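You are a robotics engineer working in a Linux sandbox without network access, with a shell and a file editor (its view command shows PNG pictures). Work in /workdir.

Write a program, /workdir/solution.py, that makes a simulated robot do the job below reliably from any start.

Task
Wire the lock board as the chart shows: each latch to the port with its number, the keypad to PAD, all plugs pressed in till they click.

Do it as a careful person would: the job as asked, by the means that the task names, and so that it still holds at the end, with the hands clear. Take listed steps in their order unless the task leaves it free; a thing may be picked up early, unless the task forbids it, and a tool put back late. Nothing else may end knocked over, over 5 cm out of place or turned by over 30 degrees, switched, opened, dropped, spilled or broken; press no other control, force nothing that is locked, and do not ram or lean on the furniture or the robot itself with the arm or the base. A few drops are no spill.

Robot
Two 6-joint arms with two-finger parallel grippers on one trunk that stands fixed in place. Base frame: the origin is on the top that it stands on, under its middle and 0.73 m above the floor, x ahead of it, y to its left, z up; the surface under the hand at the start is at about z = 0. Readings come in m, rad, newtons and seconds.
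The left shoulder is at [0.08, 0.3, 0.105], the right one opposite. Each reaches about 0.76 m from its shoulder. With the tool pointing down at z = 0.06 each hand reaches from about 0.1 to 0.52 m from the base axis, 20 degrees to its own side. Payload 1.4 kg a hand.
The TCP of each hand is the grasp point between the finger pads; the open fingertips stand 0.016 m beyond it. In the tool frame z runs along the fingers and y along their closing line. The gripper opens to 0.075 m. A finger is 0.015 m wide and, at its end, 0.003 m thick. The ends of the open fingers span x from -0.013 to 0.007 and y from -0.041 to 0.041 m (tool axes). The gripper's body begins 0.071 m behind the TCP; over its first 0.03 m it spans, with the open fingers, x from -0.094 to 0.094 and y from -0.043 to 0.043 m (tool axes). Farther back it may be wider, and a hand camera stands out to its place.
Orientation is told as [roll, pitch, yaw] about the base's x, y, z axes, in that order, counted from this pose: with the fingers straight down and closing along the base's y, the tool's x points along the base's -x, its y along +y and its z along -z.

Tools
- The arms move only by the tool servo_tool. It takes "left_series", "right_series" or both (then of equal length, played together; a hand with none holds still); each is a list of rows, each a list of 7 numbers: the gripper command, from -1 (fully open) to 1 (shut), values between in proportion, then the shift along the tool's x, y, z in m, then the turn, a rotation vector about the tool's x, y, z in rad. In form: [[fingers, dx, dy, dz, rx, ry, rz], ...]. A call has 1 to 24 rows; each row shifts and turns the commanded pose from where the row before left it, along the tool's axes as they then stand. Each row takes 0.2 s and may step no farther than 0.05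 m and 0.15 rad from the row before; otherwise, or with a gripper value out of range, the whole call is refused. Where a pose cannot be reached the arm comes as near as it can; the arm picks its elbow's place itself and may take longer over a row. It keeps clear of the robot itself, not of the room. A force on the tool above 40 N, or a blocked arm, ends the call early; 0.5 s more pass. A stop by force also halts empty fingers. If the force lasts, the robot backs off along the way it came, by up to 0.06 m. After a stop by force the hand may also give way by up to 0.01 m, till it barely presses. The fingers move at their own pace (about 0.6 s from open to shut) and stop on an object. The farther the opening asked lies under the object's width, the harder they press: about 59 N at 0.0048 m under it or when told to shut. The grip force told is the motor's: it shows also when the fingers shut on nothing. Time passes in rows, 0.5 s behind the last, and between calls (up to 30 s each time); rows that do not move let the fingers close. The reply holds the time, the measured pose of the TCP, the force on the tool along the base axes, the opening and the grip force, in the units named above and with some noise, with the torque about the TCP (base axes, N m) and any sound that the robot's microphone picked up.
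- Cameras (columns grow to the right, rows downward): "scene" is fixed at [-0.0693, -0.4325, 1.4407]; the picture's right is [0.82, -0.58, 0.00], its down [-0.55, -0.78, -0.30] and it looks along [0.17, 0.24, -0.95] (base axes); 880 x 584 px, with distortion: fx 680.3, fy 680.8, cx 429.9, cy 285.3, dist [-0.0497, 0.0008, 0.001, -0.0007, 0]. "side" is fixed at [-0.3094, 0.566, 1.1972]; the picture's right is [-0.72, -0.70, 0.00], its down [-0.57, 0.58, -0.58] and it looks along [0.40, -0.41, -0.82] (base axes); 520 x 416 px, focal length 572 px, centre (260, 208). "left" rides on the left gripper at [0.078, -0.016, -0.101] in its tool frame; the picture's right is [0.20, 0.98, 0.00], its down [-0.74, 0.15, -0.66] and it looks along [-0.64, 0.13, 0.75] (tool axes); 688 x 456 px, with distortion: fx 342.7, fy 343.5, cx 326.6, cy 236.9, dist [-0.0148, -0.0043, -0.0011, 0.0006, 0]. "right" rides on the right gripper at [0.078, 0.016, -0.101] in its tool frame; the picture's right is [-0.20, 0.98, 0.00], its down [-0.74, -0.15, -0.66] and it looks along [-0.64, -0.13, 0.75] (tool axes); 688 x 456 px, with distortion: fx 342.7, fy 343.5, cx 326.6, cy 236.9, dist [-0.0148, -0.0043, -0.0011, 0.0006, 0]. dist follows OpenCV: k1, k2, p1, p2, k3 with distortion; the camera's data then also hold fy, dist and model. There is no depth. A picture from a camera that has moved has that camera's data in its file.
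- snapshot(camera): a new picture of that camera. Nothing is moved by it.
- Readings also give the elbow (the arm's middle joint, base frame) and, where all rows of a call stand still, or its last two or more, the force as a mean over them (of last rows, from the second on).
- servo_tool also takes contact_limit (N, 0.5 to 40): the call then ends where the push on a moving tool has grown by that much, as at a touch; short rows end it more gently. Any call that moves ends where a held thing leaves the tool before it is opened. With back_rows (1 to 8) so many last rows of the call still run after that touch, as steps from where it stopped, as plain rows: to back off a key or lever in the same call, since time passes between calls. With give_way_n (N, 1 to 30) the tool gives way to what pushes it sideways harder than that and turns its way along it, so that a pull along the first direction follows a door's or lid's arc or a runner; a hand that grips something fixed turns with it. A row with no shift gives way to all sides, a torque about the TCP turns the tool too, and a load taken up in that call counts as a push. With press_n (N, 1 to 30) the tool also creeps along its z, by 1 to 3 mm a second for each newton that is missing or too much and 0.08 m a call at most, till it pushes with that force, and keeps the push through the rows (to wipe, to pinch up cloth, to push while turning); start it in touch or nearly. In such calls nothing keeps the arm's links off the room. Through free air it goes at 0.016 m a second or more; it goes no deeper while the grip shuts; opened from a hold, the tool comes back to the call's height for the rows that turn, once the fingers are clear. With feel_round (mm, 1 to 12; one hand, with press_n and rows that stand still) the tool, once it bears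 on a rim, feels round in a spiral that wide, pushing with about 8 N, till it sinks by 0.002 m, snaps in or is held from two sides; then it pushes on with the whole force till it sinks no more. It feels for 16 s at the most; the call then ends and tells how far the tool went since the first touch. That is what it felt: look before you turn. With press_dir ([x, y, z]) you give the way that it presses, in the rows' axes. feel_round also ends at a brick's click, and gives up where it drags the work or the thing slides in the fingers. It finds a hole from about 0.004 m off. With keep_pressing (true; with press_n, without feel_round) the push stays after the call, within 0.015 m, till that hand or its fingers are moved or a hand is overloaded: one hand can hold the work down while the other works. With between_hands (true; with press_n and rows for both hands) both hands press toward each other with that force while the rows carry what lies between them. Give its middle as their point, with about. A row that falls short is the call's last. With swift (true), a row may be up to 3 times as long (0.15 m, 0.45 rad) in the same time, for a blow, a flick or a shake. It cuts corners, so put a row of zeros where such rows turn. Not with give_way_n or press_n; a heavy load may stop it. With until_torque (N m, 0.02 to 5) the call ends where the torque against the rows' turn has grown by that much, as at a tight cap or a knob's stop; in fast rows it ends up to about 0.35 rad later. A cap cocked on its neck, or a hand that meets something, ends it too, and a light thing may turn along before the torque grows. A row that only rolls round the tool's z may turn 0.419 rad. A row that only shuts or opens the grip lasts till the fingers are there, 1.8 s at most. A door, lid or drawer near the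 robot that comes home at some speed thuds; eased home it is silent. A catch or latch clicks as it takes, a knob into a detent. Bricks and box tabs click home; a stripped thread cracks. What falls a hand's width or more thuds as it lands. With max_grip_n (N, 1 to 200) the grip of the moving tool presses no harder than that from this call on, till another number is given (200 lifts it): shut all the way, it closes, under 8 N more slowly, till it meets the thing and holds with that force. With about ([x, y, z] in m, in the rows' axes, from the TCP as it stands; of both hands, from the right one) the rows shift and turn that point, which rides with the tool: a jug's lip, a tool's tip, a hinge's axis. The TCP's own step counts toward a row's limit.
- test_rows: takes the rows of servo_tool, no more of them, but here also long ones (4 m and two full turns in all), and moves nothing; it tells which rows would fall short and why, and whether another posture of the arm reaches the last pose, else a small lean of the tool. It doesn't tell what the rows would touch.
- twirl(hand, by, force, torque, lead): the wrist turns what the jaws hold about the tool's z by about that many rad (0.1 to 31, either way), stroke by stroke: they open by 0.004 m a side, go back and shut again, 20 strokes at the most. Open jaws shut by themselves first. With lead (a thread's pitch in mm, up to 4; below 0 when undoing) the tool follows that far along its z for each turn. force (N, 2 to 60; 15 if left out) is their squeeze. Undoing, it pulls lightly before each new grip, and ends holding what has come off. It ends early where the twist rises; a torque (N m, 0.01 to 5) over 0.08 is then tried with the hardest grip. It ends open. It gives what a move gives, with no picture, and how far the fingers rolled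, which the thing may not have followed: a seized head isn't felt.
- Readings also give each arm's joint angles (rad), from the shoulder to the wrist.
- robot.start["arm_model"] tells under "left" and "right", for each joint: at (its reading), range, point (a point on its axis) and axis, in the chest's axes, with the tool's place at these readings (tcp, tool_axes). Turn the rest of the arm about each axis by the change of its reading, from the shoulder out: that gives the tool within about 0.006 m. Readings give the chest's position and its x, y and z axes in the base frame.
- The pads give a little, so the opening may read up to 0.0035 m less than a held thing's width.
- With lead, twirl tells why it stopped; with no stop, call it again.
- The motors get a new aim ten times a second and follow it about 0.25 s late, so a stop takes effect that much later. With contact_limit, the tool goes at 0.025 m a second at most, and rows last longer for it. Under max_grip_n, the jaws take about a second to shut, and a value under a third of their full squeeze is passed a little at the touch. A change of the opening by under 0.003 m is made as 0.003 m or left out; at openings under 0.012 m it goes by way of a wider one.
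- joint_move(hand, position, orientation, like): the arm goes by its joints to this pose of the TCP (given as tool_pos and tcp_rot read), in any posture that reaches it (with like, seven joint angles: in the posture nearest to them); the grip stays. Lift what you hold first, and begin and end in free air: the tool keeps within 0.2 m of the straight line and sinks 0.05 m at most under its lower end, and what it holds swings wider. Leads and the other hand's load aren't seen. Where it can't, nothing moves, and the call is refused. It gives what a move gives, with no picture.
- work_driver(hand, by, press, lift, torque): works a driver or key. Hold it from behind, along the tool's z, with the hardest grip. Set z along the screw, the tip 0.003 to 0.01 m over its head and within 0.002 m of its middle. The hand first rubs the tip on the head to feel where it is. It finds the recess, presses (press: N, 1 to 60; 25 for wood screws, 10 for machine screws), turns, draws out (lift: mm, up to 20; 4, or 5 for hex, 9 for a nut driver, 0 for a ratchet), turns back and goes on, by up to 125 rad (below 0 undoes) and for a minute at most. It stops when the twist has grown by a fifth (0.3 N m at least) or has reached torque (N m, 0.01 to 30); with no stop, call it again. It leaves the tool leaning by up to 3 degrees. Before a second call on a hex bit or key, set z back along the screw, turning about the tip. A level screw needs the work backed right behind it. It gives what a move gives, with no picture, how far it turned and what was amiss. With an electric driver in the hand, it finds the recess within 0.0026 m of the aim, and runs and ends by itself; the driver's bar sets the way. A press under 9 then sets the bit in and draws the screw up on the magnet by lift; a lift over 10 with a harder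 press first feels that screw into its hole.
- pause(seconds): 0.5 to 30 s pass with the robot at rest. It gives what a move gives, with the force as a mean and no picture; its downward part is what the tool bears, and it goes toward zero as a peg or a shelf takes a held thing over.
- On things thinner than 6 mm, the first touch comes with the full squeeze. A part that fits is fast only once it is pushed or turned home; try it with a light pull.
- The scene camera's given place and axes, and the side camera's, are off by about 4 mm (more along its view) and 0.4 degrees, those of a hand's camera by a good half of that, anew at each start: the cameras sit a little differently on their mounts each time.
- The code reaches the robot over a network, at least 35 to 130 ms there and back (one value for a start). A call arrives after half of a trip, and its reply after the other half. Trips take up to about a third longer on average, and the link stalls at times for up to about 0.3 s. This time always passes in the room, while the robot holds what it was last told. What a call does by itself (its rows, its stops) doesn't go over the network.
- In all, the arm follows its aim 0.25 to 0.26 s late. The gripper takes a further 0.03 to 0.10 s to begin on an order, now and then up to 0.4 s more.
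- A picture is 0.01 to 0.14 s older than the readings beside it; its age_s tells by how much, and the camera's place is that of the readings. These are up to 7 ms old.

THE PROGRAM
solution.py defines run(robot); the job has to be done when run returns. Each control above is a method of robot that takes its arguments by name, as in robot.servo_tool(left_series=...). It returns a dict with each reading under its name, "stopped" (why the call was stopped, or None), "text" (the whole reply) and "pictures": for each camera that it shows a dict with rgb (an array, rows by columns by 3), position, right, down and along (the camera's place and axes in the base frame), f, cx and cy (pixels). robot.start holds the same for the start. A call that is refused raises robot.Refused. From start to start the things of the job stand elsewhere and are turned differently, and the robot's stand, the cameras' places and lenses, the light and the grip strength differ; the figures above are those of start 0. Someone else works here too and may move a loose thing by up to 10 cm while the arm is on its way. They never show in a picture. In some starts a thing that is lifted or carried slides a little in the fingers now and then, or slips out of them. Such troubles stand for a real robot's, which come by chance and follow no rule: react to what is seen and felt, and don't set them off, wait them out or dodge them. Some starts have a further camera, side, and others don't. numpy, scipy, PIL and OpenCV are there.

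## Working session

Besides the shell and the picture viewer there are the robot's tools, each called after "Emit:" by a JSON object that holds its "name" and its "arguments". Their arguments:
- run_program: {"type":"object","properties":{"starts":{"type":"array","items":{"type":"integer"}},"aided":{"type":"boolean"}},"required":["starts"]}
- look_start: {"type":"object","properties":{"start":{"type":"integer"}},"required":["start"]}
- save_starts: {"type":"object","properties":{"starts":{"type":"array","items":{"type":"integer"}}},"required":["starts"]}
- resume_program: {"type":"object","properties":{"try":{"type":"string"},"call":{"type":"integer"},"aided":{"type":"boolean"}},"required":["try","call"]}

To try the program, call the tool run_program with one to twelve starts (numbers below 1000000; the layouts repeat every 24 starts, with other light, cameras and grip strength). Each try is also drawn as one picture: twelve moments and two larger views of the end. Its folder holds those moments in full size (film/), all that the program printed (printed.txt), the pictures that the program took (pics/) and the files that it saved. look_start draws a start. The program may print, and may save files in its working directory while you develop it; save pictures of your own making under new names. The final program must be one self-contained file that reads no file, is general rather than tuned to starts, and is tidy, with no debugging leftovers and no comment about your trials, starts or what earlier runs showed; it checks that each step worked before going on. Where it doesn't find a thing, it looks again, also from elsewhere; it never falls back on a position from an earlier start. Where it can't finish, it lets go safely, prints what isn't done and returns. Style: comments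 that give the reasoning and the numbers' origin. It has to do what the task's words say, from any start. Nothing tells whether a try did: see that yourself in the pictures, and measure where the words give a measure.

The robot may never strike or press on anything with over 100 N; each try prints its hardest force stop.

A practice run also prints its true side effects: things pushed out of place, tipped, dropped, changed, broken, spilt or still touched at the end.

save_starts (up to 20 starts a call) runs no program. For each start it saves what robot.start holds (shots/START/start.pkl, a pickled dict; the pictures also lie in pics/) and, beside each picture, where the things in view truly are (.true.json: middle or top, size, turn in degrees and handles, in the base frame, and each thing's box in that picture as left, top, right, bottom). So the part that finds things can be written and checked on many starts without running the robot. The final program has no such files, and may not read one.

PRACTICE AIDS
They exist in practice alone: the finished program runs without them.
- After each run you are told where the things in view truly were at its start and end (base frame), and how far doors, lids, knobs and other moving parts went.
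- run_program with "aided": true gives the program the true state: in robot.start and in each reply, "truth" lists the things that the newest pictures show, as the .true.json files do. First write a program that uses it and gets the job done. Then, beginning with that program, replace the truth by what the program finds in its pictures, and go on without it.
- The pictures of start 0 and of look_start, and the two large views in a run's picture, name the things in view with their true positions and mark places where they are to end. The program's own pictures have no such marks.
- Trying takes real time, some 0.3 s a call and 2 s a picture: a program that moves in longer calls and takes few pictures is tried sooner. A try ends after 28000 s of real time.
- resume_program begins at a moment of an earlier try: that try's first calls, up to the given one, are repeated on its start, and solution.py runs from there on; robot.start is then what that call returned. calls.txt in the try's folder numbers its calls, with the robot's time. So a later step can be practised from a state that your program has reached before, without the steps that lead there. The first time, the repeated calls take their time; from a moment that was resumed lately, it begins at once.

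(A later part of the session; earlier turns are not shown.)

```bash
cd /workdir; cat src/10_base.py src/40_arm.py
```

```text
"""Wire the lock board: each latch to the port with its number, the keypad to PAD.

The scene camera finds the plate and the loose leads. All that needs millimetres is done by the
hands' own cameras: the plate's print tells each arm where it truly is, and a plug's outline
tells how it lies on the bench or sits in the fingers. For each of the fourteen plugs a hand

  1. takes it: a spare lead's first plug, or the second one, found by following the cord;
  2. turns it upright in its fingers against the side of a box;
  3. stands it beside its socket, then in the socket's mouth, and pushes till it clicks.

A step that fails raises a Setback; the hand lets go, looks again and tries anew. At the end
all plugs are looked at, and those that a cord has drawn up or out are put home again.
Lengths are in m and forces in N, unless a comment says otherwise.
"""

import contextlib
import copy
import itertools

import cv2
import numpy as np
from scipy.ndimage import map_coordinates
from scipy.spatial.distance import cdist
from scipy.spatial.transform import Rotation

# ---------------------------------------------------------------------------
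# Rotations and the arms' kinematics
# ---------------------------------------------------------------------------

UP = np.array([0.0, 0.0, 1.0])
TOOL_DOWN = np.diag([-1.0, 1.0, -1.0])    # tool axes at roll = pitch = yaw = 0
SIDE = {"left": 1, "right": -1}
OTHER_HAND = {"left": "right", "right": "left"}

# Joint ranges and link sizes are those of robot.start["arm_model"]; the third joint is a dummy.
# The elbow is straight at 0.24 rad, where the arm loses its hold on the tool, so it stays bent.
Q_LOW = np.array([-2.583, -1.536, -1.0, 0.4, -1.536, 0.035, -2.059])
Q_HIGH = np.array([3.019, 2.059, 1.0, 3.054, 1.536, 3.107, 2.059])
UPPER_ARM = 0.264
FOREARM = np.array([0.245, 0.0, 0.06])
WRIST_DROP = 0.074                        # from the wrist's pitch axis to its yaw axis
WRIST_TO_TCP = np.array([0.044, 0.0, 0.1663])


def rot_x(a):
    c, s = np.cos(a), np.sin(a)
    return np.array([[1, 0, 0], [0, c, -s], [0, s, c]])


def rot_y(a):
    c, s = np.cos(a), np.sin(a)
    return np.array([[c, 0, s], [0, 1, 0], [-s, 0, c]])


def rot_z(a):
    c, s = np.cos(a), np.sin(a)
    return np.array([[c, -s, 0], [s, c, 0], [0, 0, 1]])


def rot(vector):
    return cv2.Rodrigues(np.array(vector, float))[0]


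def rot_vector(R):
    return Rotation.from_matrix(R).as_rotvec()


def norm(v):
    return float(np.linalg.norm(v))


def first(option):
    return option[0]


def heading(angle):
    return np.array([np.cos(angle), np.sin(angle), 0.0])


def tool_axes(facing, tilt=0.0):
    """Fingers down, the camera's side of the hand toward the heading `facing`.

    A positive tilt swings the fingertips toward that heading and so raises the camera.
    """
    return rot_z(facing + np.pi) @ rot_y(tilt) @ TOOL_DOWN


def facing_of(R):
    return np.arctan2(R[0, 1], -R[1, 1])


def arm_base(hand):
    return np.array([0.06, 0.3 * SIDE[hand], 0.105])


def forward(hand, q):
    """TCP, tool axes and the joints' centres (shoulder, elbow, wrist pitch, wrist yaw)."""
    s = SIDE[hand]
    turn = rot_z(-s * q[0])
    fore = q[1] + q[3] - np.pi / 2
    wrist = turn @ rot_y(fore + q[4] - np.pi / 2)
    shoulder = arm_base(hand) + 0.02 * turn[:, 0]
    elbow = shoulder + turn @ rot_y(q[1])[:, 2] * UPPER_ARM
    pitch = elbow + turn @ rot_y(fore) @ FOREARM
    yaw = pitch - WRIST_DROP * wrist[:, 2]
    R = wrist @ rot_x(s * (q[5] - np.pi / 2)) @ rot_z(s * q[6]) @ TOOL_DOWN
    return yaw + R @ WRIST_TO_TCP, R, (shoulder, elbow, pitch, yaw)


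def inverse(hand, p, R):
    """Joint angles (elbow up) for a pose, whatever their ranges; None if the arm is too short."""
    s = SIDE[hand]
    w = p - R @ WRIST_TO_TCP - arm_base(hand)
    azimuth = np.arctan2(w[1], w[0])
    M = rot_z(-azimuth) @ R @ TOOL_DOWN
    pitch = np.arctan2(M[0, 2], M[2, 2])
    u = np.hypot(w[0], w[1]) + WRIST_DROP * np.sin(pitch) - 0.02
    v = w[2] + WRIST_DROP * np.cos(pitch)
    a, b, d = UPPER_ARM, norm(FOREARM), np.hypot(u, v)
    if not 0.05 < d < a + b - 0.001:
        return None
    q1 = np.arctan2(u, v) - np.arccos((a * a + d * d - b * b) / (2 * a * d))
    q3 = np.pi - np.arccos((a * a + b * b - d * d) / (2 * a * b)) + np.arctan2(FOREARM[2], FOREARM[0])
    return np.array([-s * azimuth, q1, 0.0, q3, pitch + np.pi - q1 - q3,
                     np.pi / 2 - s * np.arcsin(M[1, 2]), s * np.arctan2(M[1, 0], M[1, 1])])


def outreach(q):
    """How far the wrist is ahead of the arm's upright axis; on it, the arm can't follow the tool."""
    fore = q[1] + q[3] - np.pi / 2
    return 0.02 + UPPER_ARM * np.sin(q[1]) + rot_y(fore)[0] @ FOREARM + WRIST_DROP * np.cos(fore + q[4])


def joint_margin(q):
    return -1.0 if q is None else min(*(q - Q_LOW), *(Q_HIGH - q), 10 * (outreach(q) - 0.06))


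def slope(function, x, step):
    """Jacobian by central differences; `step` is one number or one for each unknown."""
    step = np.broadcast_to(step, len(x))
    return np.array([(function(x + d) - function(x - d)) / (2 * h) for d, h in zip(np.diag(step), step)]).T


def robust_fit(misfit, x0, spread, scale, start=None, rounds=6):
    """Gauss-Newton fit of x, a priori x0 +- spread, in which misfits beyond `scale` fade out."""
    x = np.array(x0 if start is None else start, float)
    spread = np.asarray(spread, float)
    for _ in range(rounds):
        e, J = misfit(x), slope(misfit, x, spread * 0.02) * spread
        w = 1 / (scale ** 2 + e ** 2)
        x += spread * np.linalg.solve(J.T @ (J * w[:, None]) + np.eye(len(x)), -J.T @ (w * e) - (x - x0) / spread)
    return x


# ---------------------------------------------------------------------------
# An arm that learns where it truly is
# ---------------------------------------------------------------------------

# How far each joint trails its command while it moves (rad), and how stiff it is (N m / rad);
# both fitted to the joints' readings against their commands.
FRICTION = np.array([0.0045, 0.012, 0.0, 0.007, 0.010, 0.008, 0.008])
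STIFFNESS = np.array([80, 80, np.inf, 80, 20, 20, 20])
SPRING = 300                              # N/m: about what these come to at the fingertips
# The unknowns between readings and truth, with their spread: six joint offsets, the give of
# shoulder and elbow with reach, the plate's place, and a small rest (shift, turn) that holds
# only near the pose where it was seen.
ERROR_SPREAD = np.array([0.03, 0.02, 0.02, 0.04, 0.04, 0.05, 0.03, 0.03, 0.012, 0.012, 0.001,
                         0.001, 0.001, 0.001, 0.005, 0.005, 0.005])
LOCAL = slice(11, 17)
FULL_OPENING = 0.075


class Setback(Exception):
    """A step did not work out; the job goes on from what is then seen."""


class Arm:
    def __init__(self, robot, hand):
        self.robot, self.hand = robot, hand
        self.mount, self.mount_measured = camera_mount(hand), False
        self.error, self.cov = np.zeros(len(ERROR_SPREAD)), np.diag(ERROR_SPREAD ** 2)
        self.grip = -1.0
        self.heard = ""
        self.q = None
        self.read(robot.start)
        self.command = self.q                   # the joint angles last commanded
        self.open_view = self.masked(robot.start["pictures"][hand])     # what the open fingers leave free

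    # -- where the hand is

    def read(self, reply):
        h = self.hand
        R = Rotation.from_euler("xyz", reply[h + "_tcp_rot"]).as_matrix() @ TOOL_DOWN
        # The pose is read more finely than the joints.
        q = inverse(h, np.array(reply[h + "_tool_pos"]), R)
        coarse = np.array(reply[h + "_joint angles"])
        q = q if q is not None and np.abs(q - coarse).max() < 0.02 else coarse
        if self.q is not None:
            kept = np.ones(len(self.error))
            kept[LOCAL] = np.exp(-norm(q - self.q) / 0.6)
            self.error *= kept
            self.cov = self.cov * np.outer(kept, kept) + np.diag((1 - kept ** 2) * ERROR_SPREAD ** 2)
        self.q = q
        self.opening = reply[h + "_grip_width"]
        self.span = self.opening + reply[h + "_grasp_force"] / 59000     # the pads give by 1 mm for 59 N
        self.heard += str(reply.get("heard", ""))
        self.reply = reply
        return reply

    def true_pose(self, q, error=None):
        error = self.error if error is None else error
        _, _, (shoulder, elbow, _, wrist) = forward(self.hand, q)
        offset = np.array([*error[:2], 0.0, *error[2:6]])
        offset[1] += error[6] * (np.hypot(*(wrist - shoulder)[:2]) - 0.3)
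        offset[3] += error[7] * (np.hypot(*(wrist - elbow)[:2]) - 0.25)
        p, R, _ = forward(self.hand, q + offset)
        return p + error[8:11] + error[11:14], rot(error[14:17]) @ R

    @property
    def pose(self):
        return self.true_pose(self.q)

    def at(self, point):
        """Where a point that rides with the tool is."""
        p, R = self.pose
        return p + R @ point

    def joints_for(self, p, R, rounds=3):
        """The readings at which the tool truly has this pose; None if the arm is too short."""
        aim_p, aim_R = p, R
        for _ in range(rounds):
            q = inverse(self.hand, aim_p, aim_R)
            if q is None:
                return None
            got_p, got_R = self.true_pose(q)
            aim_p, aim_R = aim_p + p - got_p, R @ got_R.T @ aim_R
        return inverse(self.hand, aim_p, aim_R)

    def camera_pose(self, error=None):
        p, R = self.true_pose(self.q, error)
        return R @ self.mount[0], p + R @ self.mount[1]

    def filtered(self, misfit, noise, loose):
        """The error and its covariance after a measurement; misfits beyond `loose` fade out."""
        x, prior = self.error.copy(), np.linalg.inv(self.cov)
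        for scale in (8 * loose, 4 * loose, 2 * loose, loose, loose):
            e, J = misfit(x), slope(misfit, x, 1e-4)
            w = 1 / (noise ** 2 * (1 + (e / scale) ** 2) ** 2)
            information = prior + J.T @ (J * w[:, None])
            x -= np.linalg.solve(information, J.T @ (w * e) + prior @ (x - self.error))
        return x, np.linalg.inv(information)

    def picture(self):
        return self.masked(self.robot.snapshot(camera=self.hand)["pictures"][self.hand])

    def masked(self, picture):
        """The picture as a View from the camera's true place, with the hand's own parts masked."""
        if not self.mount_measured and self.opening > 0.03:
            place = measure_mount(View(picture), self.mount, self.opening)
            if place is not None:
                self.mount, self.mount_measured = (self.mount[0], place), True
        view = View(picture).seen_from(self.camera_pose())
        for polygon in finger_outlines(view, self.mount, self.opening):
            cv2.fillConvexPoly(view.free, np.round(polygon).astype(np.int32), 0.0)
        view.free[355:] = 0                     # the gripper's rails fill the picture's foot
        return view

    def sight_plate(self, view, plate):
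        """Correct the arm's error by the plate's landmarks; gives how many of them agree."""
        def centre(error):
            p, R = self.true_pose(self.q, error)
            return p + R[:, 2] * max(p[2], 0.0)

        if view.shows([plate.point(x, y) for x, y, _, _ in MARKS]).sum() < 3:
            return 0
        J = slope(centre, self.error, 1e-4)
        doubt = 1000 * np.sqrt(np.trace(J @ self.cov @ J.T))
        error, cov, agree = self.error, self.cov, 0
        if doubt > 8:
            _, seen = search_plate(view, plate.origin, (0.07, 0.07), plate.yaw)
            points, pixels = seen.marks_in(view, 9.0)
            points = plate.point(*seen.local(points).T)
        else:
            points, pixels = plate.marks_in(view, 3 * doubt + 3)
        for final in (False, True):
            if len(points) < 3:
                agree = 0
                break

            def misfit(x):
                return (view.project(points, self.camera_pose(x)) - pixels).ravel()

            error, cov = self.filtered(misfit, 0.3, 1.5)
            agree = int((np.linalg.norm(misfit(error).reshape(-1, 2), axis=1) < 1.2).sum())
            if not final:
                view.R, view.t = self.camera_pose(error)
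                points, pixels = plate.marks_in(view, 2.4)
        if agree >= (3 if doubt <= 8 else 7):
            self.error, self.cov = error, cov
        else:
            agree = 0
        view.R, view.t = self.camera_pose()
        return agree

    # -- moving

    def send(self, joints, **options):
        """Command these joint angles in turn, in rows within the servo's limits."""
        rows = []
        last_p, last_R, _ = forward(self.hand, self.command)
        for q in np.clip(joints, Q_LOW + 0.002, Q_HIGH - 0.002):
            p, R, _ = forward(self.hand, q)
            turn = rot_vector(last_R.T @ R)
            n = int(max(norm(p - last_p) / 0.049, norm(turn) / 0.148)) + 1
            rows += [[float(v) for v in (self.grip, *(last_R @ rot(turn * k / n)).T @ (p - last_p) / n, *turn / n)]
                     for k in range(n)]
            last_p, last_R, self.command = p, R, q
        for i in range(0, len(rows), 24):
            try:
                reply = self.read(self.robot.servo_tool(**{self.hand + "_series": rows[i:i + 24]}, **options))
                stopped, short = reply["stopped"], "out of reach" in reply["text"]
            except self.robot.Refused as why:
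                stopped, short = why, False
            if stopped or short:
                missed = norm(self.command - self.q) > 0.1 or i + 24 < len(rows)
                self.rebase()
                if stopped or missed:
                    raise Setback(f"the {self.hand} arm was stopped: {stopped or 'out of reach'}")

    def rebase(self):
        """Make the commanded pose known again, by a joint move to where the arm is."""
        self.command = np.clip(self.q, Q_LOW + 0.01, Q_HIGH - 0.01)
        p, R, _ = forward(self.hand, self.command)
        angles = Rotation.from_matrix(R @ TOOL_DOWN).as_euler("xyz")
        # Very near the trunk that move is refused; the command is then known to a few millimetres.
        with contextlib.suppress(self.robot.Refused):
            self.read(self.robot.joint_move(hand=self.hand, position=p.tolist(), orientation=angles.tolist(),
                                            like=self.command.tolist()))

    def open_to(self, width):
        """The fingers' opening from the next move on; 0 shuts them."""
        self.grip = 1 - 2 * width / FULL_OPENING

    def wait(self, rows=1, **options):
        self.send([self.command] * rows, **options)

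    def check_reach(self, joints):
        if min(map(joint_margin, joints)) < -0.05:
            raise Setback(f"the {self.hand} arm does not reach")

    def through(self, joints, **options):
        """Follow joint waypoints, each joint led by its friction so that it arrives."""
        self.check_reach(joints)
        commands, last, lead = [], self.q, np.clip(self.command - self.q, -2.5 * FRICTION, 2.5 * FRICTION)
        for q in joints:
            way, moving = np.sign(q - last), np.abs(q - last) > 0.0012
            # A joint that already pulls the right way keeps the lead that it has shown to need.
            lead = np.where(moving, way * np.where(way * lead > 0.7 * FRICTION, way * lead, FRICTION), lead)
            last = np.where(moving, q, last)
            commands.append(q + lead)
        self.send(commands, **options)

    def move(self, *poses, step=0.03, **options):
        """Go in straight lines through `poses`, by `step` in a row at most."""
        joints, (last_p, last_R) = [], self.pose
        for p, R in poses:
            turn = rot_vector(R @ last_R.T)
            n = int(max(norm(p - last_p) / step, norm(turn) / 0.125)) + 1
            joints += [self.joints_for(last_p + (p - last_p) * k / n, rot(turn * k / n) @ last_R)
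                       for k in range(1, n + 1)]
            last_p, last_R = p, R
        self.through(joints, **options)

    def settle(self, pose, point, tolerance, tries):
        """Nudge the joints until the tool's `point` is within the tolerance of its aim."""
        for _ in range(tries):
            if norm((pose[0] + pose[1] @ point - self.at(point)) * [1, 1, 0.6]) < tolerance:
                break
            self.move(pose)

    def spring(self, q, point, force):
        """How far beyond `q` the soft joints have to be commanded for `point` to push with `force`."""
        def place(q):
            p, R, _ = forward(self.hand, q)
            return p + R @ point

        return force @ slope(place, q, 1e-4) / STIFFNESS

    def bear(self, poses, point, force, rows=2):
        """Go through poses at which `point` pushes with `force`."""
        joints = [self.joints_for(*pose) for pose in poses]
        self.check_reach(joints)
        lead = self.spring(joints[-1], point, force) + FRICTION * np.tanh((joints[-1] - self.q) / 0.002)
        self.ramp([q + lead for q in joints], [rows] * len(joints))

    def relax(self):
        self.ramp([self.q], [2])

    def ramp(self, stops, rows):
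        self.send([q for a, b, n in zip([self.command, *stops], stops, rows) for q in np.linspace(a, b, n + 1)[1:]])

    def land(self, q, descent, point):
        """Lift `point` and stand it down with 3.5 N about where the joint angles `q` put it.

        `descent` is the joints' way for the last 14 mm down. Every joint comes from the same side
        each time, from beyond its play of 0.01 rad, so the point misses by the same each time.
        """
        way = np.where(descent < 0, -1, 1) * (FRICTION > 0)
        lead, run_up = way * FRICTION, way * np.maximum(np.abs(descent), 0.015)
        over = q - 0.3 * descent + lead
        self.ramp([self.q - 0.7 * descent - lead, q - run_up - lead, over, over, q + 0.2 * descent + lead,
                   q + 0.2 * descent + lead + self.spring(q, point, -3.5 * UP)], [2, 2, 3, 1, 2, 1])
```

```bash
cd /workdir; cat src/50_room.py src/60_plan.py
```

```text
# ---------------------------------------------------------------------------
# What the hand has to keep clear of
# ---------------------------------------------------------------------------

def finger_balls():
    """One finger as balls (x, y, z, radius), with its pad in the plane y = 0."""
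    balls = []
    for z in np.array([12.7, 6, -1, -8, -16, -27, -40, -55]) / 1000:
        x0, x1, y0, y1 = (np.interp(-z, -FINGER[:, 0], FINGER[:, k]) for k in range(1, 5))
        r = (y1 - y0) / 2
        balls += [[x, y0 + r, z, r] for x in np.linspace(x0 + r, x1 - r, int((x1 - x0) / 0.011) + 2)]
    return np.array(balls)


FINGER_BALLS = finger_balls()
# The gripper's body, its motor and the camera, in tool axes, from the robot's data and pictures.
BODY_BALLS = np.array([[x, y, -0.086, 0.016] for x in (-0.08, -0.055, -0.03, -0.003) for y in (-0.029, 0, 0.029)]
                      + [[-0.044, 0, -0.13, 0.04], [0.085, 0.012, -0.108, 0.026], [0.085, -0.012, -0.108, 0.026]])
# The camera pole and the arms' feet and columns, as wide as test_rows keeps the hand off them.
TRUNK_BALLS = np.array([[0, 0, 0.01, 0.065]] + [[0, 0, z, 0.03] for z in np.arange(0.06, 0.5, 0.04)]
                       + [[0.06, s * y, 0, 0.058] for s in (1, -1) for y in (0.23, 0.3, 0.37)]
                       + [[0.06, s * 0.3, z, r] for s in (1, -1) for z, r in ((0.05, 0.058), (0.105, 0.066))])
SHOULDER = 0.12                           # how far the housing of an arm's shoulder stands out, by test_rows
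HANG = np.array([-0.04, 0.0, 0.0])        # where a held lead's cord turns downward from the leaning hand
CHART_LEAN, CHART_FOOT, CHART_WIDTH = np.radians(30), 128.0, 410.0
# Boxes on the plate and round it, with the level of their tops (mm over the bench). The keypad
# counts as 5 mm higher, for its keys. After the latches come their bolts and the plate's screws,
# then the neighbour's station, the side wall, the back wall and the cartons behind the robot.
BOXES = np.array([(0, 0, 2000, 2000, 0), (*PLATE_BOX, 3), (*BOARD_BOX, 18), (*KEYPAD_BOX, 23)]
                 + [(*box, 18) for box in LATCH_BOX.values()]
                 + [(x, 207 * np.sign(y), 9, 5, 18) for x, y in LATCH.values()]
                 + [(x, y, 5, 5, 6) for x in (-190, 94) for y in (-212, 212)]
                 + [(0, 1470, 2000, 1000, 110), (0, -1940, 2000, 1000, 2000),
                    (1375, 0, 1000, 2000, 2000), (-1550, 0, 1000, 2000, 200)], float)


def box_distance(*beyond):
    """The distance from boxes, negative within, given by how much each half size is exceeded."""
    return np.linalg.norm(np.maximum(beyond, 0), axis=0) + np.minimum(np.max(beyond, 0), 0)


def arm_balls(arm, q, opening):
    """Hand and links as balls in the base frame. The farther from the fingertips, the less well
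    their place is known, so they grow by 6 % of that distance."""
    finger = FINGER_BALLS + [0, opening / 2, 0, 0]
    hand = np.vstack([finger, finger * [1, -1, 1, 1], BODY_BALLS])
    hand[:, 3] += 0.06 * np.maximum(0.0127 - hand[:, 2], 0)
    p, R = arm.true_pose(q)
    hand[:, :3] = hand[:, :3] @ R.T + p
    shoulder, elbow, pitch, yaw = forward(arm.hand, q)[2]
    links = np.vstack([np.linspace(shoulder, elbow, 5)[3:], np.linspace(elbow, pitch, 5)[1:], yaw])
    return np.vstack([hand, np.c_[links, np.full(len(links), 0.055)]])


def thinned(hand, joints):
    """Of closely spaced waypoints, those that make one servo row each."""
    poses = [forward(hand, q)[:2] for q in joints]
    kept, (last_p, last_R) = [], poses[0]
    for q, pose, (p, R) in zip(joints[1:], poses[1:], poses[2:]):
        if norm(p - last_p) > 0.043 or norm(rot_vector(last_R.T @ R)) > 0.14:
            kept.append(q)
            last_p, last_R = pose
    return kept + [joints[-1]]


def plug_balls(plug):
    return np.array([[*(plug.place + z * plug.nose), r]
                     for z, r in ((0.016, 0.003), (0.006, 0.008), (-0.006, 0.008), (-0.019, 0.004))])


def find_chart(views, plate):
    """The chart's span along the plate's y (mm), from its two green columns; else all it could take."""
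    z, y = np.mgrid[30:200:5.0, -450:451:5.0]
    face = plate.point(CHART_FOOT + 15 + z * np.tan(CHART_LEAN), y, z - 1000 * TOP)
    rgb = np.array([view.sample(view.balanced(), face) for view in views])
    green = np.any((rgb[..., 1] - rgb[..., 0]) / (rgb[..., 1] + 10) > 0.25, 0).mean(0)
    middles = np.arange(-150, 151, 5)
    score = [min(green[np.abs(y[0] - middle - side) < 45].mean() for side in (-135, 135)) for middle in middles]
    middle, doubt = (middles[np.argmax(score)], 20) if max(score) > 0.25 else (0, 110)
    return middle - CHART_WIDTH / 2 - doubt, middle + CHART_WIDTH / 2 + doubt


class Room:
    def __init__(self, plate, arms):
        self.plate, self.arms = plate, arms
        self.chart = -315.0, 315.0
        self.seated = {}                        # the plugs that have clicked, by socket
        self.loose = []                         # the other plugs, as last seen
        self.failed = []                        # tool poses at which the step in hand went wrong

    def on_bench(self, place):
        """Whether a place belongs to this work: in the arms' reach, between the bench's end and
        the neighbour's station, and not on the chart."""
        x, y, _ = self.plate.local(place)
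        return (min(norm(place - arm_base(hand)) for hand in SIDE) < 0.66 and place[0] > 0 and -610 < y < 470
                and not (x > CHART_FOOT + 25 and self.chart[0] + 20 < y < self.chart[1] - 20))

    def seems_seated(self, plug):
        """Whether a plug that was seen is one of the seated ones. From afar these seem up to 25 mm off."""
        return any(norm(plug.place - other.place) < (0.03 if plug.nose[2] < -0.85 else 0.015)
                   for other in self.seated.values() if other.kind == plug.kind)

    def ground_at(self, place):
        """The level on which a plug there would rest: that of a box if it is well over one, else the bench's."""
        inside = np.all(np.abs(self.plate.local(place)[:2] - BOXES[:, :2]) < BOXES[:, 2:4] - 4, axis=1)
        return TOP if BOXES[inside, 4].max(initial=0) > 10 else 0.0

    def obstacles(self, arm, target=None, now=False):
        """Balls for the trunk, all plugs but `target`, and the other arm: as it is now, or parked."""
        other = self.arms[OTHER_HAND[arm.hand]]
        limb = arm_balls(other, other.q if now else self.rest(other), FULL_OPENING)[2 * len(FINGER_BALLS) - 10:]
        balls = [TRUNK_BALLS, limb + [0, 0, 0, 0.045], [*arm_base(other.hand), SHOULDER]]
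        for plug in [*self.seated.values(), *self.loose]:
            if target is None or norm(plug.place - target.place) > 0.013:
                balls.append(plug_balls(plug))
        return np.vstack(balls)

    def gap(self, arm, q, opening, obstacles):
        """The least distance between the arm at these joint angles and the room."""
        balls = arm_balls(arm, q, opening)
        x, y, z = self.plate.local(balls[:, :3]).T[:, :, None] + np.array([0, 0, 1000 * TOP])[:, None, None]
        middle_x, middle_y, half_x, half_y, top = BOXES.T
        boxes = box_distance(np.abs(x - middle_x) - half_x, np.abs(y - middle_y) - half_y, z - top)
        before = (CHART_FOOT - x) * np.cos(CHART_LEAN) + z * np.sin(CHART_LEAN)
        chart = np.max([before, self.chart[0] - y, y - self.chart[1]], 0)
        others = cdist(balls[:, :3], obstacles[:, :3]) - obstacles[:, 3]
        return (np.hstack([boxes / 1000, chart / 1000, others]).min(1) - balls[:, 3]).min()

    def strain(self, arm, poses, opening, obstacles):
        """A cost that grows near the joints' ends, the room and poses that failed; inf if it can't be."""
        joints = [arm.joints_for(*pose, rounds=1) for pose in poses]
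        margin = min(map(joint_margin, joints))
        if margin < 0.03:
            return np.inf
        gap = min(self.gap(arm, q, opening, obstacles) for q in joints)
        alike = sum(np.exp(-(norm(p - poses[0][0]) / 0.05) ** 2 - 2 * (3 - np.trace(R.T @ poses[0][1])))
                    for p, R in self.failed)
        return np.inf if gap < -0.001 else 0.15 / margin + np.exp(-gap / 0.004) + 3 * alike

    def route(self, arm, goal, height):
        """Joint waypoints to `goal` and the least gap along them.

        They lie on a line in joint space, but the shoulder leans back as far as it takes to
        pass at `height` and clear of things.
        """
        obstacles = self.obstacles(arm, now=True)
        ends = [arm.true_pose(q)[0] for q in (arm.q, goal)]
        length = norm(ends[1] - ends[0]) + 0.04 * np.abs(goal - arm.q)[4:].max()
        n = int(max(length / 0.012, norm(goal - arm.q) / 0.05)) + 1
        joints, least = [], np.inf
        for share in np.arange(1, n) / n:
            line = arm.q + (goal - arm.q) * share
            level = min(height, ends[0][2] + 1.5 * length * share, ends[1][2] + 1.5 * length * (1 - share))
            leaning = [q for q in line - np.outer(np.arange(0, 0.8, 0.025), np.eye(7)[1]) if outreach(q) > 0.08]
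            q = next((q for q in leaning if (arm.true_pose(q)[0][2] >= level or q is leaning[-1])
                      and self.gap(arm, q, arm.opening, obstacles) > 0.008), line)
            if q is line:
                least = min(least, self.gap(arm, line, arm.opening, obstacles))
            joints.append(q)
        return thinned(arm.hand, [arm.q, *joints, goal]), least

    @staticmethod
    def raised(arm, height):
        """Joint angles with the TCP over its place, or beside it if the other arm's shoulder overhangs that.

        The hand leans outward as far as it takes to get so high.
        """
        p, R = arm.pose
        away = (p - arm_base(OTHER_HAND[arm.hand])) * [1, 1, 0]
        p = p + away * max((SHOULDER + 0.06) / norm(away) - 1, 0)
        axis = np.cross(p - arm_base(arm.hand), UP)
        options = [arm.joints_for(np.r_[p[:2], max(p[2], height)], rot(lean * axis / norm(axis)) @ R)
                   for lean in np.arange(0, 0.9, 0.1)]
        return next((q for q in options if joint_margin(q) > 0), arm.q)

    def rest(self, arm):
        """Joint angles with the arm drawn in, high, and turned 80 degrees away from the plate."""
        x, y, _ = self.plate.origin - arm_base(arm.hand)
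        away = np.arctan2(y, x) + SIDE[arm.hand] * np.radians(80)
        return inverse(arm.hand, arm_base(arm.hand) + 0.24 * heading(away) + 0.11 * UP,
                       tool_axes(away + np.pi, np.radians(-35)))

    def viewpoint(self, arm, points, earlier=(), steep=1.0):
        """Cost, pose and line of sight for a look at the points, unlike the `earlier` lines of sight.

        `steep` is the sine of the best angle for that line against the bench.
        """
        # The line of sight through the middle of the picture's upper half, clear of the fingers.
        sight = np.array([-0.39, 0.08 * SIDE[arm.hand], 0.917])
        target = (np.min(points, 0) + np.max(points, 0)) / 2
        obstacles, best = self.obstacles(arm), (np.inf, None, None)
        for facing, tilt, far in itertools.product(range(0, 360, 30), range(-30, 46, 15), (0.25, 0.3, 0.35)):
            R = tool_axes(np.radians(facing), np.radians(tilt))
            ray = R @ sight
            camera = target - far * ray
            p = camera - R @ arm.mount[1]
            q = inverse(arm.hand, p, R)
            if joint_margin(q) > 0:
                # Best from near by, but with the fingers over the arching cords.
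                hidden = 1 - arm.open_view.seen_from((R @ arm.mount[0], camera)).shows(points).mean()
                cost = (8 * far + 4 * abs(steep + ray[2]) + 6 * hidden + 30 * max(0.16 - p[2], 0)
                        + 0.6 * norm(q - arm.q) + sum(4 * np.exp(-norm(ray - other) / 0.3) for other in earlier))
                if cost < best[0]:
                    cost += self.strain(arm, [(p, R)], FULL_OPENING, obstacles)
                    best = min(best, (cost, (p, R), ray), key=first)
        return best

    def cords(self, kind):
        """For each wired lead of that kind, places on the line between its plugs."""
        return [np.linspace(self.seated[a].place, self.seated[b].place, 6)
                for colour, a, b in WIRING if colour == kind and a in self.seated and b in self.seated]

    def cords_over(self, place):
        """How many red cords to expect over a place; their slack lets them stray by about 60 mm."""
        return sum(np.exp(-(cdist(line, [place]).min() / 0.06) ** 2) for line in self.cords("red"))

    def open_ground(self):
        """Places round board and latches, and how far each is from boxes, chart, plugs and wired cords."""
        x, y = np.mgrid[-260:90:20, -330:331:20]
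        outside = (x < -130) | (np.abs(y) > 210)
        x, y = x[outside, None], y[outside, None]
        middle_x, middle_y, half_x, half_y, _ = BOXES[2:].T
        edges = box_distance(np.abs(x - middle_x) - half_x, np.abs(y - middle_y) - half_y)
        # The hand needs 30 mm more room before the chart than a finger does.
        chart = np.max([CHART_FOOT - x, self.chart[0] - y, y - self.chart[1]], 0) - 30
        places = self.plate.point(x[:, 0], y[:, 0], np.full(len(x), -16))
        taken = [plug.place for plug in [*self.seated.values(), *self.loose]]
        taken += [place for kind in SHAPE for line in self.cords(kind) for place in line]
        return places, np.hstack([edges / 1000, chart / 1000, cdist(places, np.reshape(taken, (-1, 3))) - 0.01]).min(1)

    def on_open_ground(self, arm, pose, plug):
        """The tool's pose moved down to open ground that it can reach, as near to `plug` as may be."""
        (places, clear), obstacles = self.open_ground(), self.obstacles(arm)
        options = [(place + 0.004 * UP, pose[1]) for place in places[clear > min(0.035, 0.7 * clear.max())]]
        return min(options, key=lambda option: 30 * norm(option[0] - plug.place)
                   + self.strain(arm, [backed(option, 0.02), backed(option, 0.055)], RELEASE_OPENING, obstacles))

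    def detour(self, start, by, goal):
        """How much longer a cord gets on seated plugs that it may catch, if its end goes to `goal` by way of `by`."""
        swept = np.float32([start, by, goal])[:, :2].copy()
        caught = [plug.place for plug in self.seated.values()
                  if cv2.pointPolygonTest(swept, plug.place[:2].tolist(), True) > -0.03]
        return max([norm(place - start) + norm(goal - place) - norm(goal - start) for place in caught], default=0.0)

    def hanging(self, arm, place, levels):
        """Joint angles that hang a held lead over `place` from each of the levels; None if there are none.

        The hand has to lean outward to get so high. It rolls so that the cord leaves it sideways.
        """
        x, y, _ = place - arm_base(arm.hand)
        obstacles, options = self.obstacles(arm), []
        for lean, roll in itertools.product(np.radians(range(45, 91, 5)), (1.7, -1.7)):
            R = tool_axes(np.arctan2(y, x) + np.pi, -lean) @ rot_z(roll)
            poses = [(np.r_[(place - R @ HANG)[:2], level], R) for level in levels]
            cost = self.strain(arm, poses, 0.015, obstacles)
            if cost < np.inf:
                joints = [arm.joints_for(*pose) for pose in poses]
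                options.append((cost + 2 * lean + 0.3 * norm(joints[0] - arm.q), joints))
        return min(options, key=first)[1] if options else None
# ---------------------------------------------------------------------------
# Choosing how to take a plug, turn it in the fingers and push it home
# ---------------------------------------------------------------------------
# A plug lies level but goes in upright, and the hand can't lean by the 90 degrees between. So
# it is held lightly and its nose is pushed against the side of a box, which turns it upright.

GRIP = np.array([-0.001, 0.0, 0.0105])    # the middle of the pads' hold, about which a plug turns
PICK_OPENINGS = 0.032, 0.023              # 9 mm to spare on each side of a plug, or 4 where it is tight
RELEASE_OPENING = 0.028
RUN_UP = 0.008                            # how far before a wall the nose goes down; arm and look miss by up to 6 mm
ANGLES = np.radians([15, 25, 5, 35, -5])  # angles to turn a plug to; the camera sees the nose best from 15 on


def wall_spots():
    """Places on the sides of board and latches (mm) with room before them, and the way into each."""
    spots = [(-104, y, 0) for y in (-40, 0, 40)] + [(x, 70 * s, -90 * s) for x in (-80, -25, 25) for s in (1, -1)]
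    for n, (x, y) in LATCH.items():
        s = np.sign(y)
        spots += [(x + dx, 202 * s, -90 * s) for dx in (-17.5, 17.5) if (n, dx) != (6, -17.5)]
        spots += [(x + dx, 132 * s, 90 * s) for dx in (-14, 14)]
    return spots + [(-124, 150, 0), (-124, 185, 0), (88, 180, 180), (88, -180, 180)]


def held_at(kind, across, angle, shallow=0.0):
    """As a plug is best taken: by its middle, or 4 mm behind that if it has far to turn and slide."""
    ahead = np.interp(abs(angle - ANGLES[0]), np.radians([20, 45]), [-0.001, 0.004])
    return Held(kind, across, GRIP + [ahead * np.sin(angle), 0, min(ahead, 0) * np.cos(angle) + shallow], angle)


def turned(held, angle):
    """A plug after a turn between the pads; the push that turns it also slides it by 10 mm a radian."""
    by = angle - held.angle
    return held.at(GRIP + rot_y(by) @ (held.place - GRIP) + 0.01 * by * rot_y(angle)[:, 0], angle)


def turn_risk(held):
    """A cost for turning a plug on. The less of it the pads cover, the sooner it is pushed out:
    150 mm2 hold it well, and under 30 mm2 it is about to be squeezed from the fingertips."""
    pad = np.array([[x, z] for z, *xs, _, _ in FINGER[:2] for x in xs])
    body = placed(SHAPE[held.kind].body, held.pose)[:, ::2]
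    area, _ = cv2.intersectConvexConvex(*(np.float32(hull(1000 * side)) for side in (pad, body)))
    return (150 / area) ** 3 if area > 30 else np.inf


def upright_pose(held, facing, place):
    """The tool's pose that stands the plug upright with its tip at `place`."""
    R = tool_axes(facing, -held.angle)
    return place - R @ held.tip, R


def shifted(pose, by):
    return pose[0] + by, pose[1]


def backed(pose, by):
    return pose[0] - by * pose[1][:, 2], pose[1]


def off_ray(eye, through, point):
    """How far a point lies from the line of sight through another."""
    return norm(np.cross(point - eye, through - eye)) / norm(through - eye)


class Grasp:
    def __init__(self, plug, axes, held, opening):
        self.plug, self.axes, self.held, self.opening = plug, axes, held, opening

    def pose(self, plug):
        return plug.place - self.axes @ self.held.place, self.axes

    def suits(self, plug):
        """Whether a new sight of the plug differs from the one planned for by no more than its noise."""
        return norm(plug.place - self.plug.place) < 0.007 and plug.nose @ self.plug.nose > 0.985


class Turn:
    """Turning a held plug to `angle` by pushing its nose toward the heading `way` against a wall."""

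    def __init__(self, held, angle, spot, way):
        self.held, self.angle, self.spot, self.way = held, angle, spot, heading(way)
        self.sense = 1 if held.angle > angle else -1
        self.facing = way if self.sense > 0 else way + np.pi
        # The nose ends 5 degrees short of upright, and starts at most 52 from it, or it would
        # rather slide back between the pads than turn.
        last = self.sense * np.radians(5) - angle
        self.tilts = self.sense * min(self.sense * last, np.radians(52) - self.sense * held.angle), last

    def tilt(self, held):
        """The hand keeps its tilt for the first quarter of the turn, where the nose has the least leverage."""
        return np.interp((held.angle - self.held.angle) / (self.angle - self.held.angle), [0.25, 1], self.tilts)

    def pose(self, held, aim, gap=0.0):
        """The tool's pose that sets the plug with its nose `gap` before the wall, for a step to `aim`."""
        R, shape = tool_axes(self.facing, self.tilt(held)), SHAPE[held.kind]
        nose = (placed(shape.nose, held.pose) - held.tip) @ R.T
        # The nose starts 2.5 mm over the foot of the 15 mm wall. Near upright only the nose may lie
        # under the wall's top: a push on the body has half the leverage, and slides the plug out.
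        spare = np.interp(abs(aim.angle + self.tilt(aim)), np.radians([15, 35]), [-0.0015, 0.004])
        depth = min(0.0125 + nose[:, 2].min(), shape.tip - shape.half[2] + spare)
        return self.spot - depth * UP - ((nose @ self.way).max() + gap) * self.way - R @ held.tip, R


class Planner:
    """The cheapest ways in which one arm can bring a plug from near `source` into a socket."""

    def __init__(self, room, arm, kind, socket, source):
        self.room, self.arm, self.kind, self.source = room, arm, kind, source
        self.hole = room.plate.point(*SOCKETS[socket])
        self.anchor = room.seated.get(OTHER_END[socket])
        self.obstacles = room.obstacles(arm)
        self.known = {}

    def snag(self, place):
        """A cost for leading a cord whose other end is in by way of `place`; it has 30 mm or more to spare."""
        return 60 * max(self.room.detour(self.anchor.place, place, self.hole) - 0.03, 0) if self.anchor else 0

    def insertion(self, held):
        """Cost and facing."""
        if not np.radians(-10) < held.angle < np.radians(45):
            return np.inf, None
        # A red plug is round. A blue one's wider side has to lie along the plate's x.
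        facings = range(0, 360, 15) if self.kind == "red" else (90, 270) if held.across else (0, 180)
        best = np.inf, None
        for facing in self.room.plate.yaw + np.radians(facings):
            pose = upright_pose(held, facing, self.hole - 0.009 * UP)
            # The cord leaves the hand on the side away from the camera, best toward where it came from.
            trail = (self.source - self.hole) @ heading(facing) / norm(self.source - self.hole)
            cost = ((held.angle - ANGLES[0]) / np.radians(20)) ** 2 + 0.3 * (1 + trail)
            # The cord that rises from a plug next door may hide this one from the camera.
            camera = pose[0] + pose[1] @ self.arm.mount[1]
            cost += sum(2 * np.exp(-(off_ray(camera, self.hole, other.place + 0.035 * UP) / 0.016) ** 2)
                        for other in self.room.seated.values() if 0.02 < norm(other.place - self.hole) < 0.1)
            if cost < best[0]:
                cost += self.room.strain(self.arm, [pose, shifted(pose, 0.04 * UP)], RELEASE_OPENING, self.obstacles)
                best = min(best, (cost, facing), key=first)
        return best

    def turn(self, held, angle, bound):
        """Cost and Turn, if there is one under the bound."""
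        plate, best = self.room.plate, (bound, None)
        anywhere = 1 + turn_risk(held) + abs(angle - held.angle) / 0.6
        for (x, y, way), skew in itertools.product(wall_spots(), (0, -20, 20)):
            spot = plate.point(x, y)
            # A new lead drags its other end till the turn is made, and is carried clear from there on.
            onward = norm(self.hole - spot) - norm(self.hole - self.source) if self.anchor else -0.07
            cost = anywhere + 8 * (norm(spot - self.source) + onward) + abs(skew) / 25
            if cost < best[0]:
                # A hand that works under a wired cord draws it tight, which may pull a plug out.
                cost += self.snag(spot) + 2.5 * self.room.cords_over(spot)
            if cost < best[0]:
                turn = Turn(held, angle, spot, plate.yaw + np.radians(way + skew))
                start, end = turn.pose(held, held, RUN_UP), turned(held, angle)
                poses = [start, turn.pose(end, end), shifted(start, 0.035 * UP)]
                cost += self.room.strain(self.arm, poses, 0.015, self.obstacles)
                best = min(best, (cost, turn), key=first)
        return best if best[1] else (np.inf, None)

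    def way(self, held):
        """Cost, and the Turn that is best made before the plug is pushed in, if any."""
        best = self.insertion(held)[0], None
        for angle in ANGLES[np.abs(ANGLES - held.angle) > np.radians(15)]:
            key = "insertion", angle, held.across
                self.known[key] = self.insertion(held_at(self.kind, held.across, angle))[0]
            more, turn = self.turn(held, angle, best[0] - self.known[key])
            best = min(best, (self.known[key] + more, turn), key=first)
        return best

    def grasp(self, plug, bound=np.inf, near=None):
        """Cost and Grasp, with what follows it counted in; best with the tool's axes like `near`."""
        options = []
        for quarter, angle, roll, skew in itertools.product(range(4), range(-95, 116, 10), (0, -14, 14),
                                                            range(-28, 29, 14)):
            # The pads square up a plug that they meet a little rolled or askew.
            R = plug.axes @ rot_z(np.radians(90 * quarter + roll)) @ rot_y(-np.radians(angle)) @ rot_z(np.radians(skew))
            if R[2, 2] < -0.6:
                cost = abs(roll) / 8 + abs(skew) / 14 + (max(abs(angle) - 65, 0) / 25) ** 2 + (1 + R[2, 2])
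                # With its cord toward the camera a plug turns less surely, and the cord may hide it.
                cost += 2.5 * (angle < -30)
                if near is not None:
                    cost += 3 * (3 - np.trace(near.T @ R)) + 2 * np.sqrt(max(3 - np.trace(near.T @ R), 0))
                # The farther a plug has to turn, the more it slides, and the deeper it is best held.
                depths = ((-0.002, -0.7), (0, 0), (0.003, 2.5)) if abs(angle) > 70 else ((0, 0), (0.003, 1.5))
                options += [(cost + more + 1.2 * tight, R, angle, quarter % 2 == 0, shallow, tight)
                            for shallow, more in depths for tight in range(1 + (abs(skew) < 20))]
        obstacles, best = self.room.obstacles(self.arm, plug), (bound, None)
        # A plug that seems sunk in the bench shows that the arm is higher than it is thought to be.
        sunk = max(0.0, -lowest(plug.kind, plug.pose)) * UP
        for cost, R, angle, across, shallow, tight in sorted(options, key=first):
            if cost >= best[0]:
                break
            held = held_at(plug.kind, across or plug.kind == "red", np.radians(angle), shallow)
            pose, key = (plug.place - R @ held.place, R), ("way", angle, held.across)
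            if cost + self.known.get(key, 0) < best[0]:
                poses = [shifted(pose, sunk), backed(pose, 0.055)]
                cost += self.room.strain(self.arm, poses, PICK_OPENINGS[tight], obstacles)
                if cost < best[0]:
                        self.known[key] = self.way(held_at(plug.kind, held.across, held.angle))[0]
                    best = min(best, (cost + self.known[key], Grasp(plug, R, held, PICK_OPENINGS[tight])), key=first)
        return best if best[1] else (np.inf, None)
```

```bash
cd /workdir; cat src/30_plug.py | sed -n 225,299p; grep -n "rise\|RISE\|raised" runs/056_start137/log.txt | head -40
```

```text
    fits = [refine_plug(view, plug.kind, (plug.axes @ rot_z(roll), plug.place), plug.flat, plug.ground)
            for roll in (0, np.pi / 2)]
    return max(fits, key=lambda fit: fit.quality + 0.02 * (fit is fits[0]))


def rise_of(view, plug):
    """How far a seated plug seems raised, and the weight of that sight (1 / mm2); None if it isn't seen.

    It is not seen if its colour or outline is missing, or if it stands as high as before its click, 6 mm.
    """
    def pose_of(x):
        # Its cord leans it by up to 3 degrees about the end of its nose, which could pass for a rise.
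        lean = rot([x[2], x[3], 0])
        return lean @ plug.axes @ rot_z(x[0]), plug.place + x[1] * UP + 0.02 * (lean[:, 2] - UP)

    x, quality = fit_plug(view, plug.kind, pose_of, np.zeros(4), [0.3, 0.012, 0.05, 0.05])
    core = np.array([CORNERS * SHAPE[plug.kind].half * [a, a, b] for a in (0.1, 0.5) for b in (0.2, 0.6)])
    filled = view.sample(view.colour(plug.kind), placed(core, plug.pose)).mean()
    # A cord of the other colour may cross it; then its outline has to make up for that.
    if quality < 0.3 or not (filled > -0.2 and x[1] < 0.0042 if quality > 0.45 else filled > 0.55):
        return None
    # A full outline is placed to 0.25 pixels. With its rounded top, a plug at home seems 0.35 mm low.
    pixels_per_mm = norm(np.diff(view.project([plug.place, plug.place + 0.001 * UP]), axis=0))
    return x[1] + 0.00035, (quality * pixels_per_mm / 0.25) ** 2


def mate_of(plug, others):
    """The other plug of an untouched lead, if it is among these: level, parallel, and 48 mm beside it."""
    for other in others:
        between = other.place - plug.place
        if (plug.flat and other.flat and plug.nose @ other.nose > 0.97 and abs(norm(between) - 0.048) < 0.006
                and abs(between @ plug.nose) < 0.007):
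            return other
    return None


def plug_at(view, kind, place, ground):
    """The plug that best explains the coloured patch round the line of sight to `place`."""
    shifts = np.array([[a, b] for a in (-1, 0, 1) for b in (-1, 0, 1)]) @ view.R[:, :2].T * 0.003
    best = None
    for axes in (FLAT, ATTITUDES):
        score = cover(view, kind, np.repeat(axes, 9, 0), place + np.tile(shifts, (len(axes), 1))).reshape(-1, 9)
        left = score.max(1)
        for _ in range(1 if axes is FLAT else 4):
            k = left.argmax()
            plug = refine_plug(view, kind, (axes[k], place + shifts[score[k].argmax()]), axes is FLAT, ground)
            # Lying flat is by far the likeliest, so another attitude must fit clearly better.
            if best is None or plug.quality > best.quality + 0.05 * best.flat:
                best = plug
            left[axes[:, :, 2] @ axes[k, :, 2] > 0.93] = -np.inf
        if best.quality > 0.82:
            break
    return either_side(view, best)


def plugs_in(view, kind, wanted, ground_at, height):
    """The plugs in a picture, sought where the colour is as thick as one at about that height over the ground."""
    depth = cv2.distanceTransform((view.colour(kind) > 0.2).astype(np.uint8), cv2.DIST_L2, 5)
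    rows, cols = np.nonzero((depth >= cv2.dilate(depth, np.ones((7, 7)))) & (depth > 2.5))
    tried, found = [], []
    for k in np.argsort(-depth[rows, cols]):
        ray = view.rays([cols[k], rows[k]])[0]
        ground = ground_at(view.t + ray * (TOP + height - view.t[2]) / min(ray[2], -1e-6))
        far = (ground + height - view.t[2]) / min(ray[2], -1e-6)
        place = view.t + far * ray
        # A body is 5 to 10 mm from its middle to its outline, a cord 2 mm.
        if (ray[2] > -0.3 or not 0.0045 < depth[rows[k], cols[k]] * far / view.f < 0.015 or not wanted(place)
                or any(norm(place - other) < 0.012 for other in tried)):
            continue
        tried.append(place)
        plug = plug_at(view, kind, place, ground)
        if plug.quality > 0.4:
            found.append(plug)
    found.sort(key=lambda plug: -plug.quality)
    return [plug for k, plug in enumerate(found) if all(norm(plug.place - o.place) > 0.012 for o in found[:k])]
776:[ 651 1127.6 w2184]     rise keypad: -0.44 w5.6 []
777:[ 651 1127.6 w2184]     rise PAD: 0.03 w5.8 []
778:[ 651 1127.6 w2184]     rise port 3: 1.75 w2.9 []
779:[ 651 1127.6 w2184]     rise latch 5: 0.02 w8.6 []
780:[ 651 1127.6 w2185]     rise port 5: -0.13 w7.2 []
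781:[ 651 1127.6 w2185]     rise latch 2: -0.03 w7.2 []
782:[ 651 1127.6 w2185]     rise port 2: 1.09 w3.8 []
783:[ 651 1127.6 w2185]     rise latch 4: -0.06 w13.8 []
784:[ 651 1127.6 w2185]     rise port 4: 0.89 w4.6 []
785:[ 651 1127.6 w2185]     rise latch 6: -0.01 w14.7 []
786:[ 651 1127.6 w2185]     rise port 6: 0.67 w8.2 []
787:[ 651 1127.6 w2185]     rise latch 1: -0.49 w5.0 []
788:[ 651 1127.6 w2185]     rise port 1: 1.70 w3.0 []
790:[ 653 1131.0 w2188]     rise keypad: 0.04 w7.1 []
791:[ 653 1131.0 w2188]     rise PAD: -0.13 w5.3 []
792:[ 653 1131.0 w2188]     rise latch 3: -0.36 w13.9 []
793:[ 653 1131.0 w2188]     rise port 3: -0.99 w2.8 []
794:[ 653 1131.0 w2188]     rise port 5: -2.33 w3.4 []
795:[ 653 1131.0 w2188]     rise latch 2: 1.86 w2.4 []
796:[ 653 1131.0 w2188]     rise port 2: 0.57 w1.4 []
797:[ 653 1131.0 w2188]     rise latch 4: 0.04 w6.4 []
798:[ 653 1131.0 w2188]     rise latch 6: 0.05 w10.8 []
799:[ 653 1131.0 w2188]     rise port 6: 0.64 w7.8 []
800:[ 653 1131.0 w2189]     rise latch 1: -0.66 w9.0 []
801:[ 653 1131.0 w2189]     rise port 1: -0.33 w2.7 []
803:[ 655 1133.5 w2191]     rise PAD: -0.83 w10.5 []
804:[ 655 1133.5 w2191]     rise latch 3: -0.02 w10.2 []
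805:[ 655 1133.5 w2191]     rise port 3: 0.24 w4.5 []
806:[ 655 1133.5 w2191]     rise latch 5: -0.12 w22.6 []
807:[ 655 1133.5 w2191]     rise port 5: 0.02 w5.5 []
808:[ 655 1133.5 w2191]     rise latch 2: 0.06 w3.0 []
809:[ 655 1133.5 w2191]     rise port 2: 0.44 w2.4 []
810:[ 655 1133.5 w2191]     rise latch 4: -0.26 w13.9 []
811:[ 655 1133.5 w2191]     rise port 4: 1.80 w3.4 []
812:[ 655 1133.5 w2191]     rise port 6: 0.55 w9.2 []
813:[ 655 1133.5 w2191]     rise latch 1: -0.50 w8.4 []
814:[ 655 1133.5 w2191]     rise port 1: -0.01 w3.5 []
827:[ 673 1153.4 w2226]     rise keypad: 0.81 w7.3 []
828:[ 673 1153.4 w2226]     rise PAD: 0.37 w5.2 []
829:[ 673 1153.4 w2226]     rise latch 3: -0.10 w5.8 []
```

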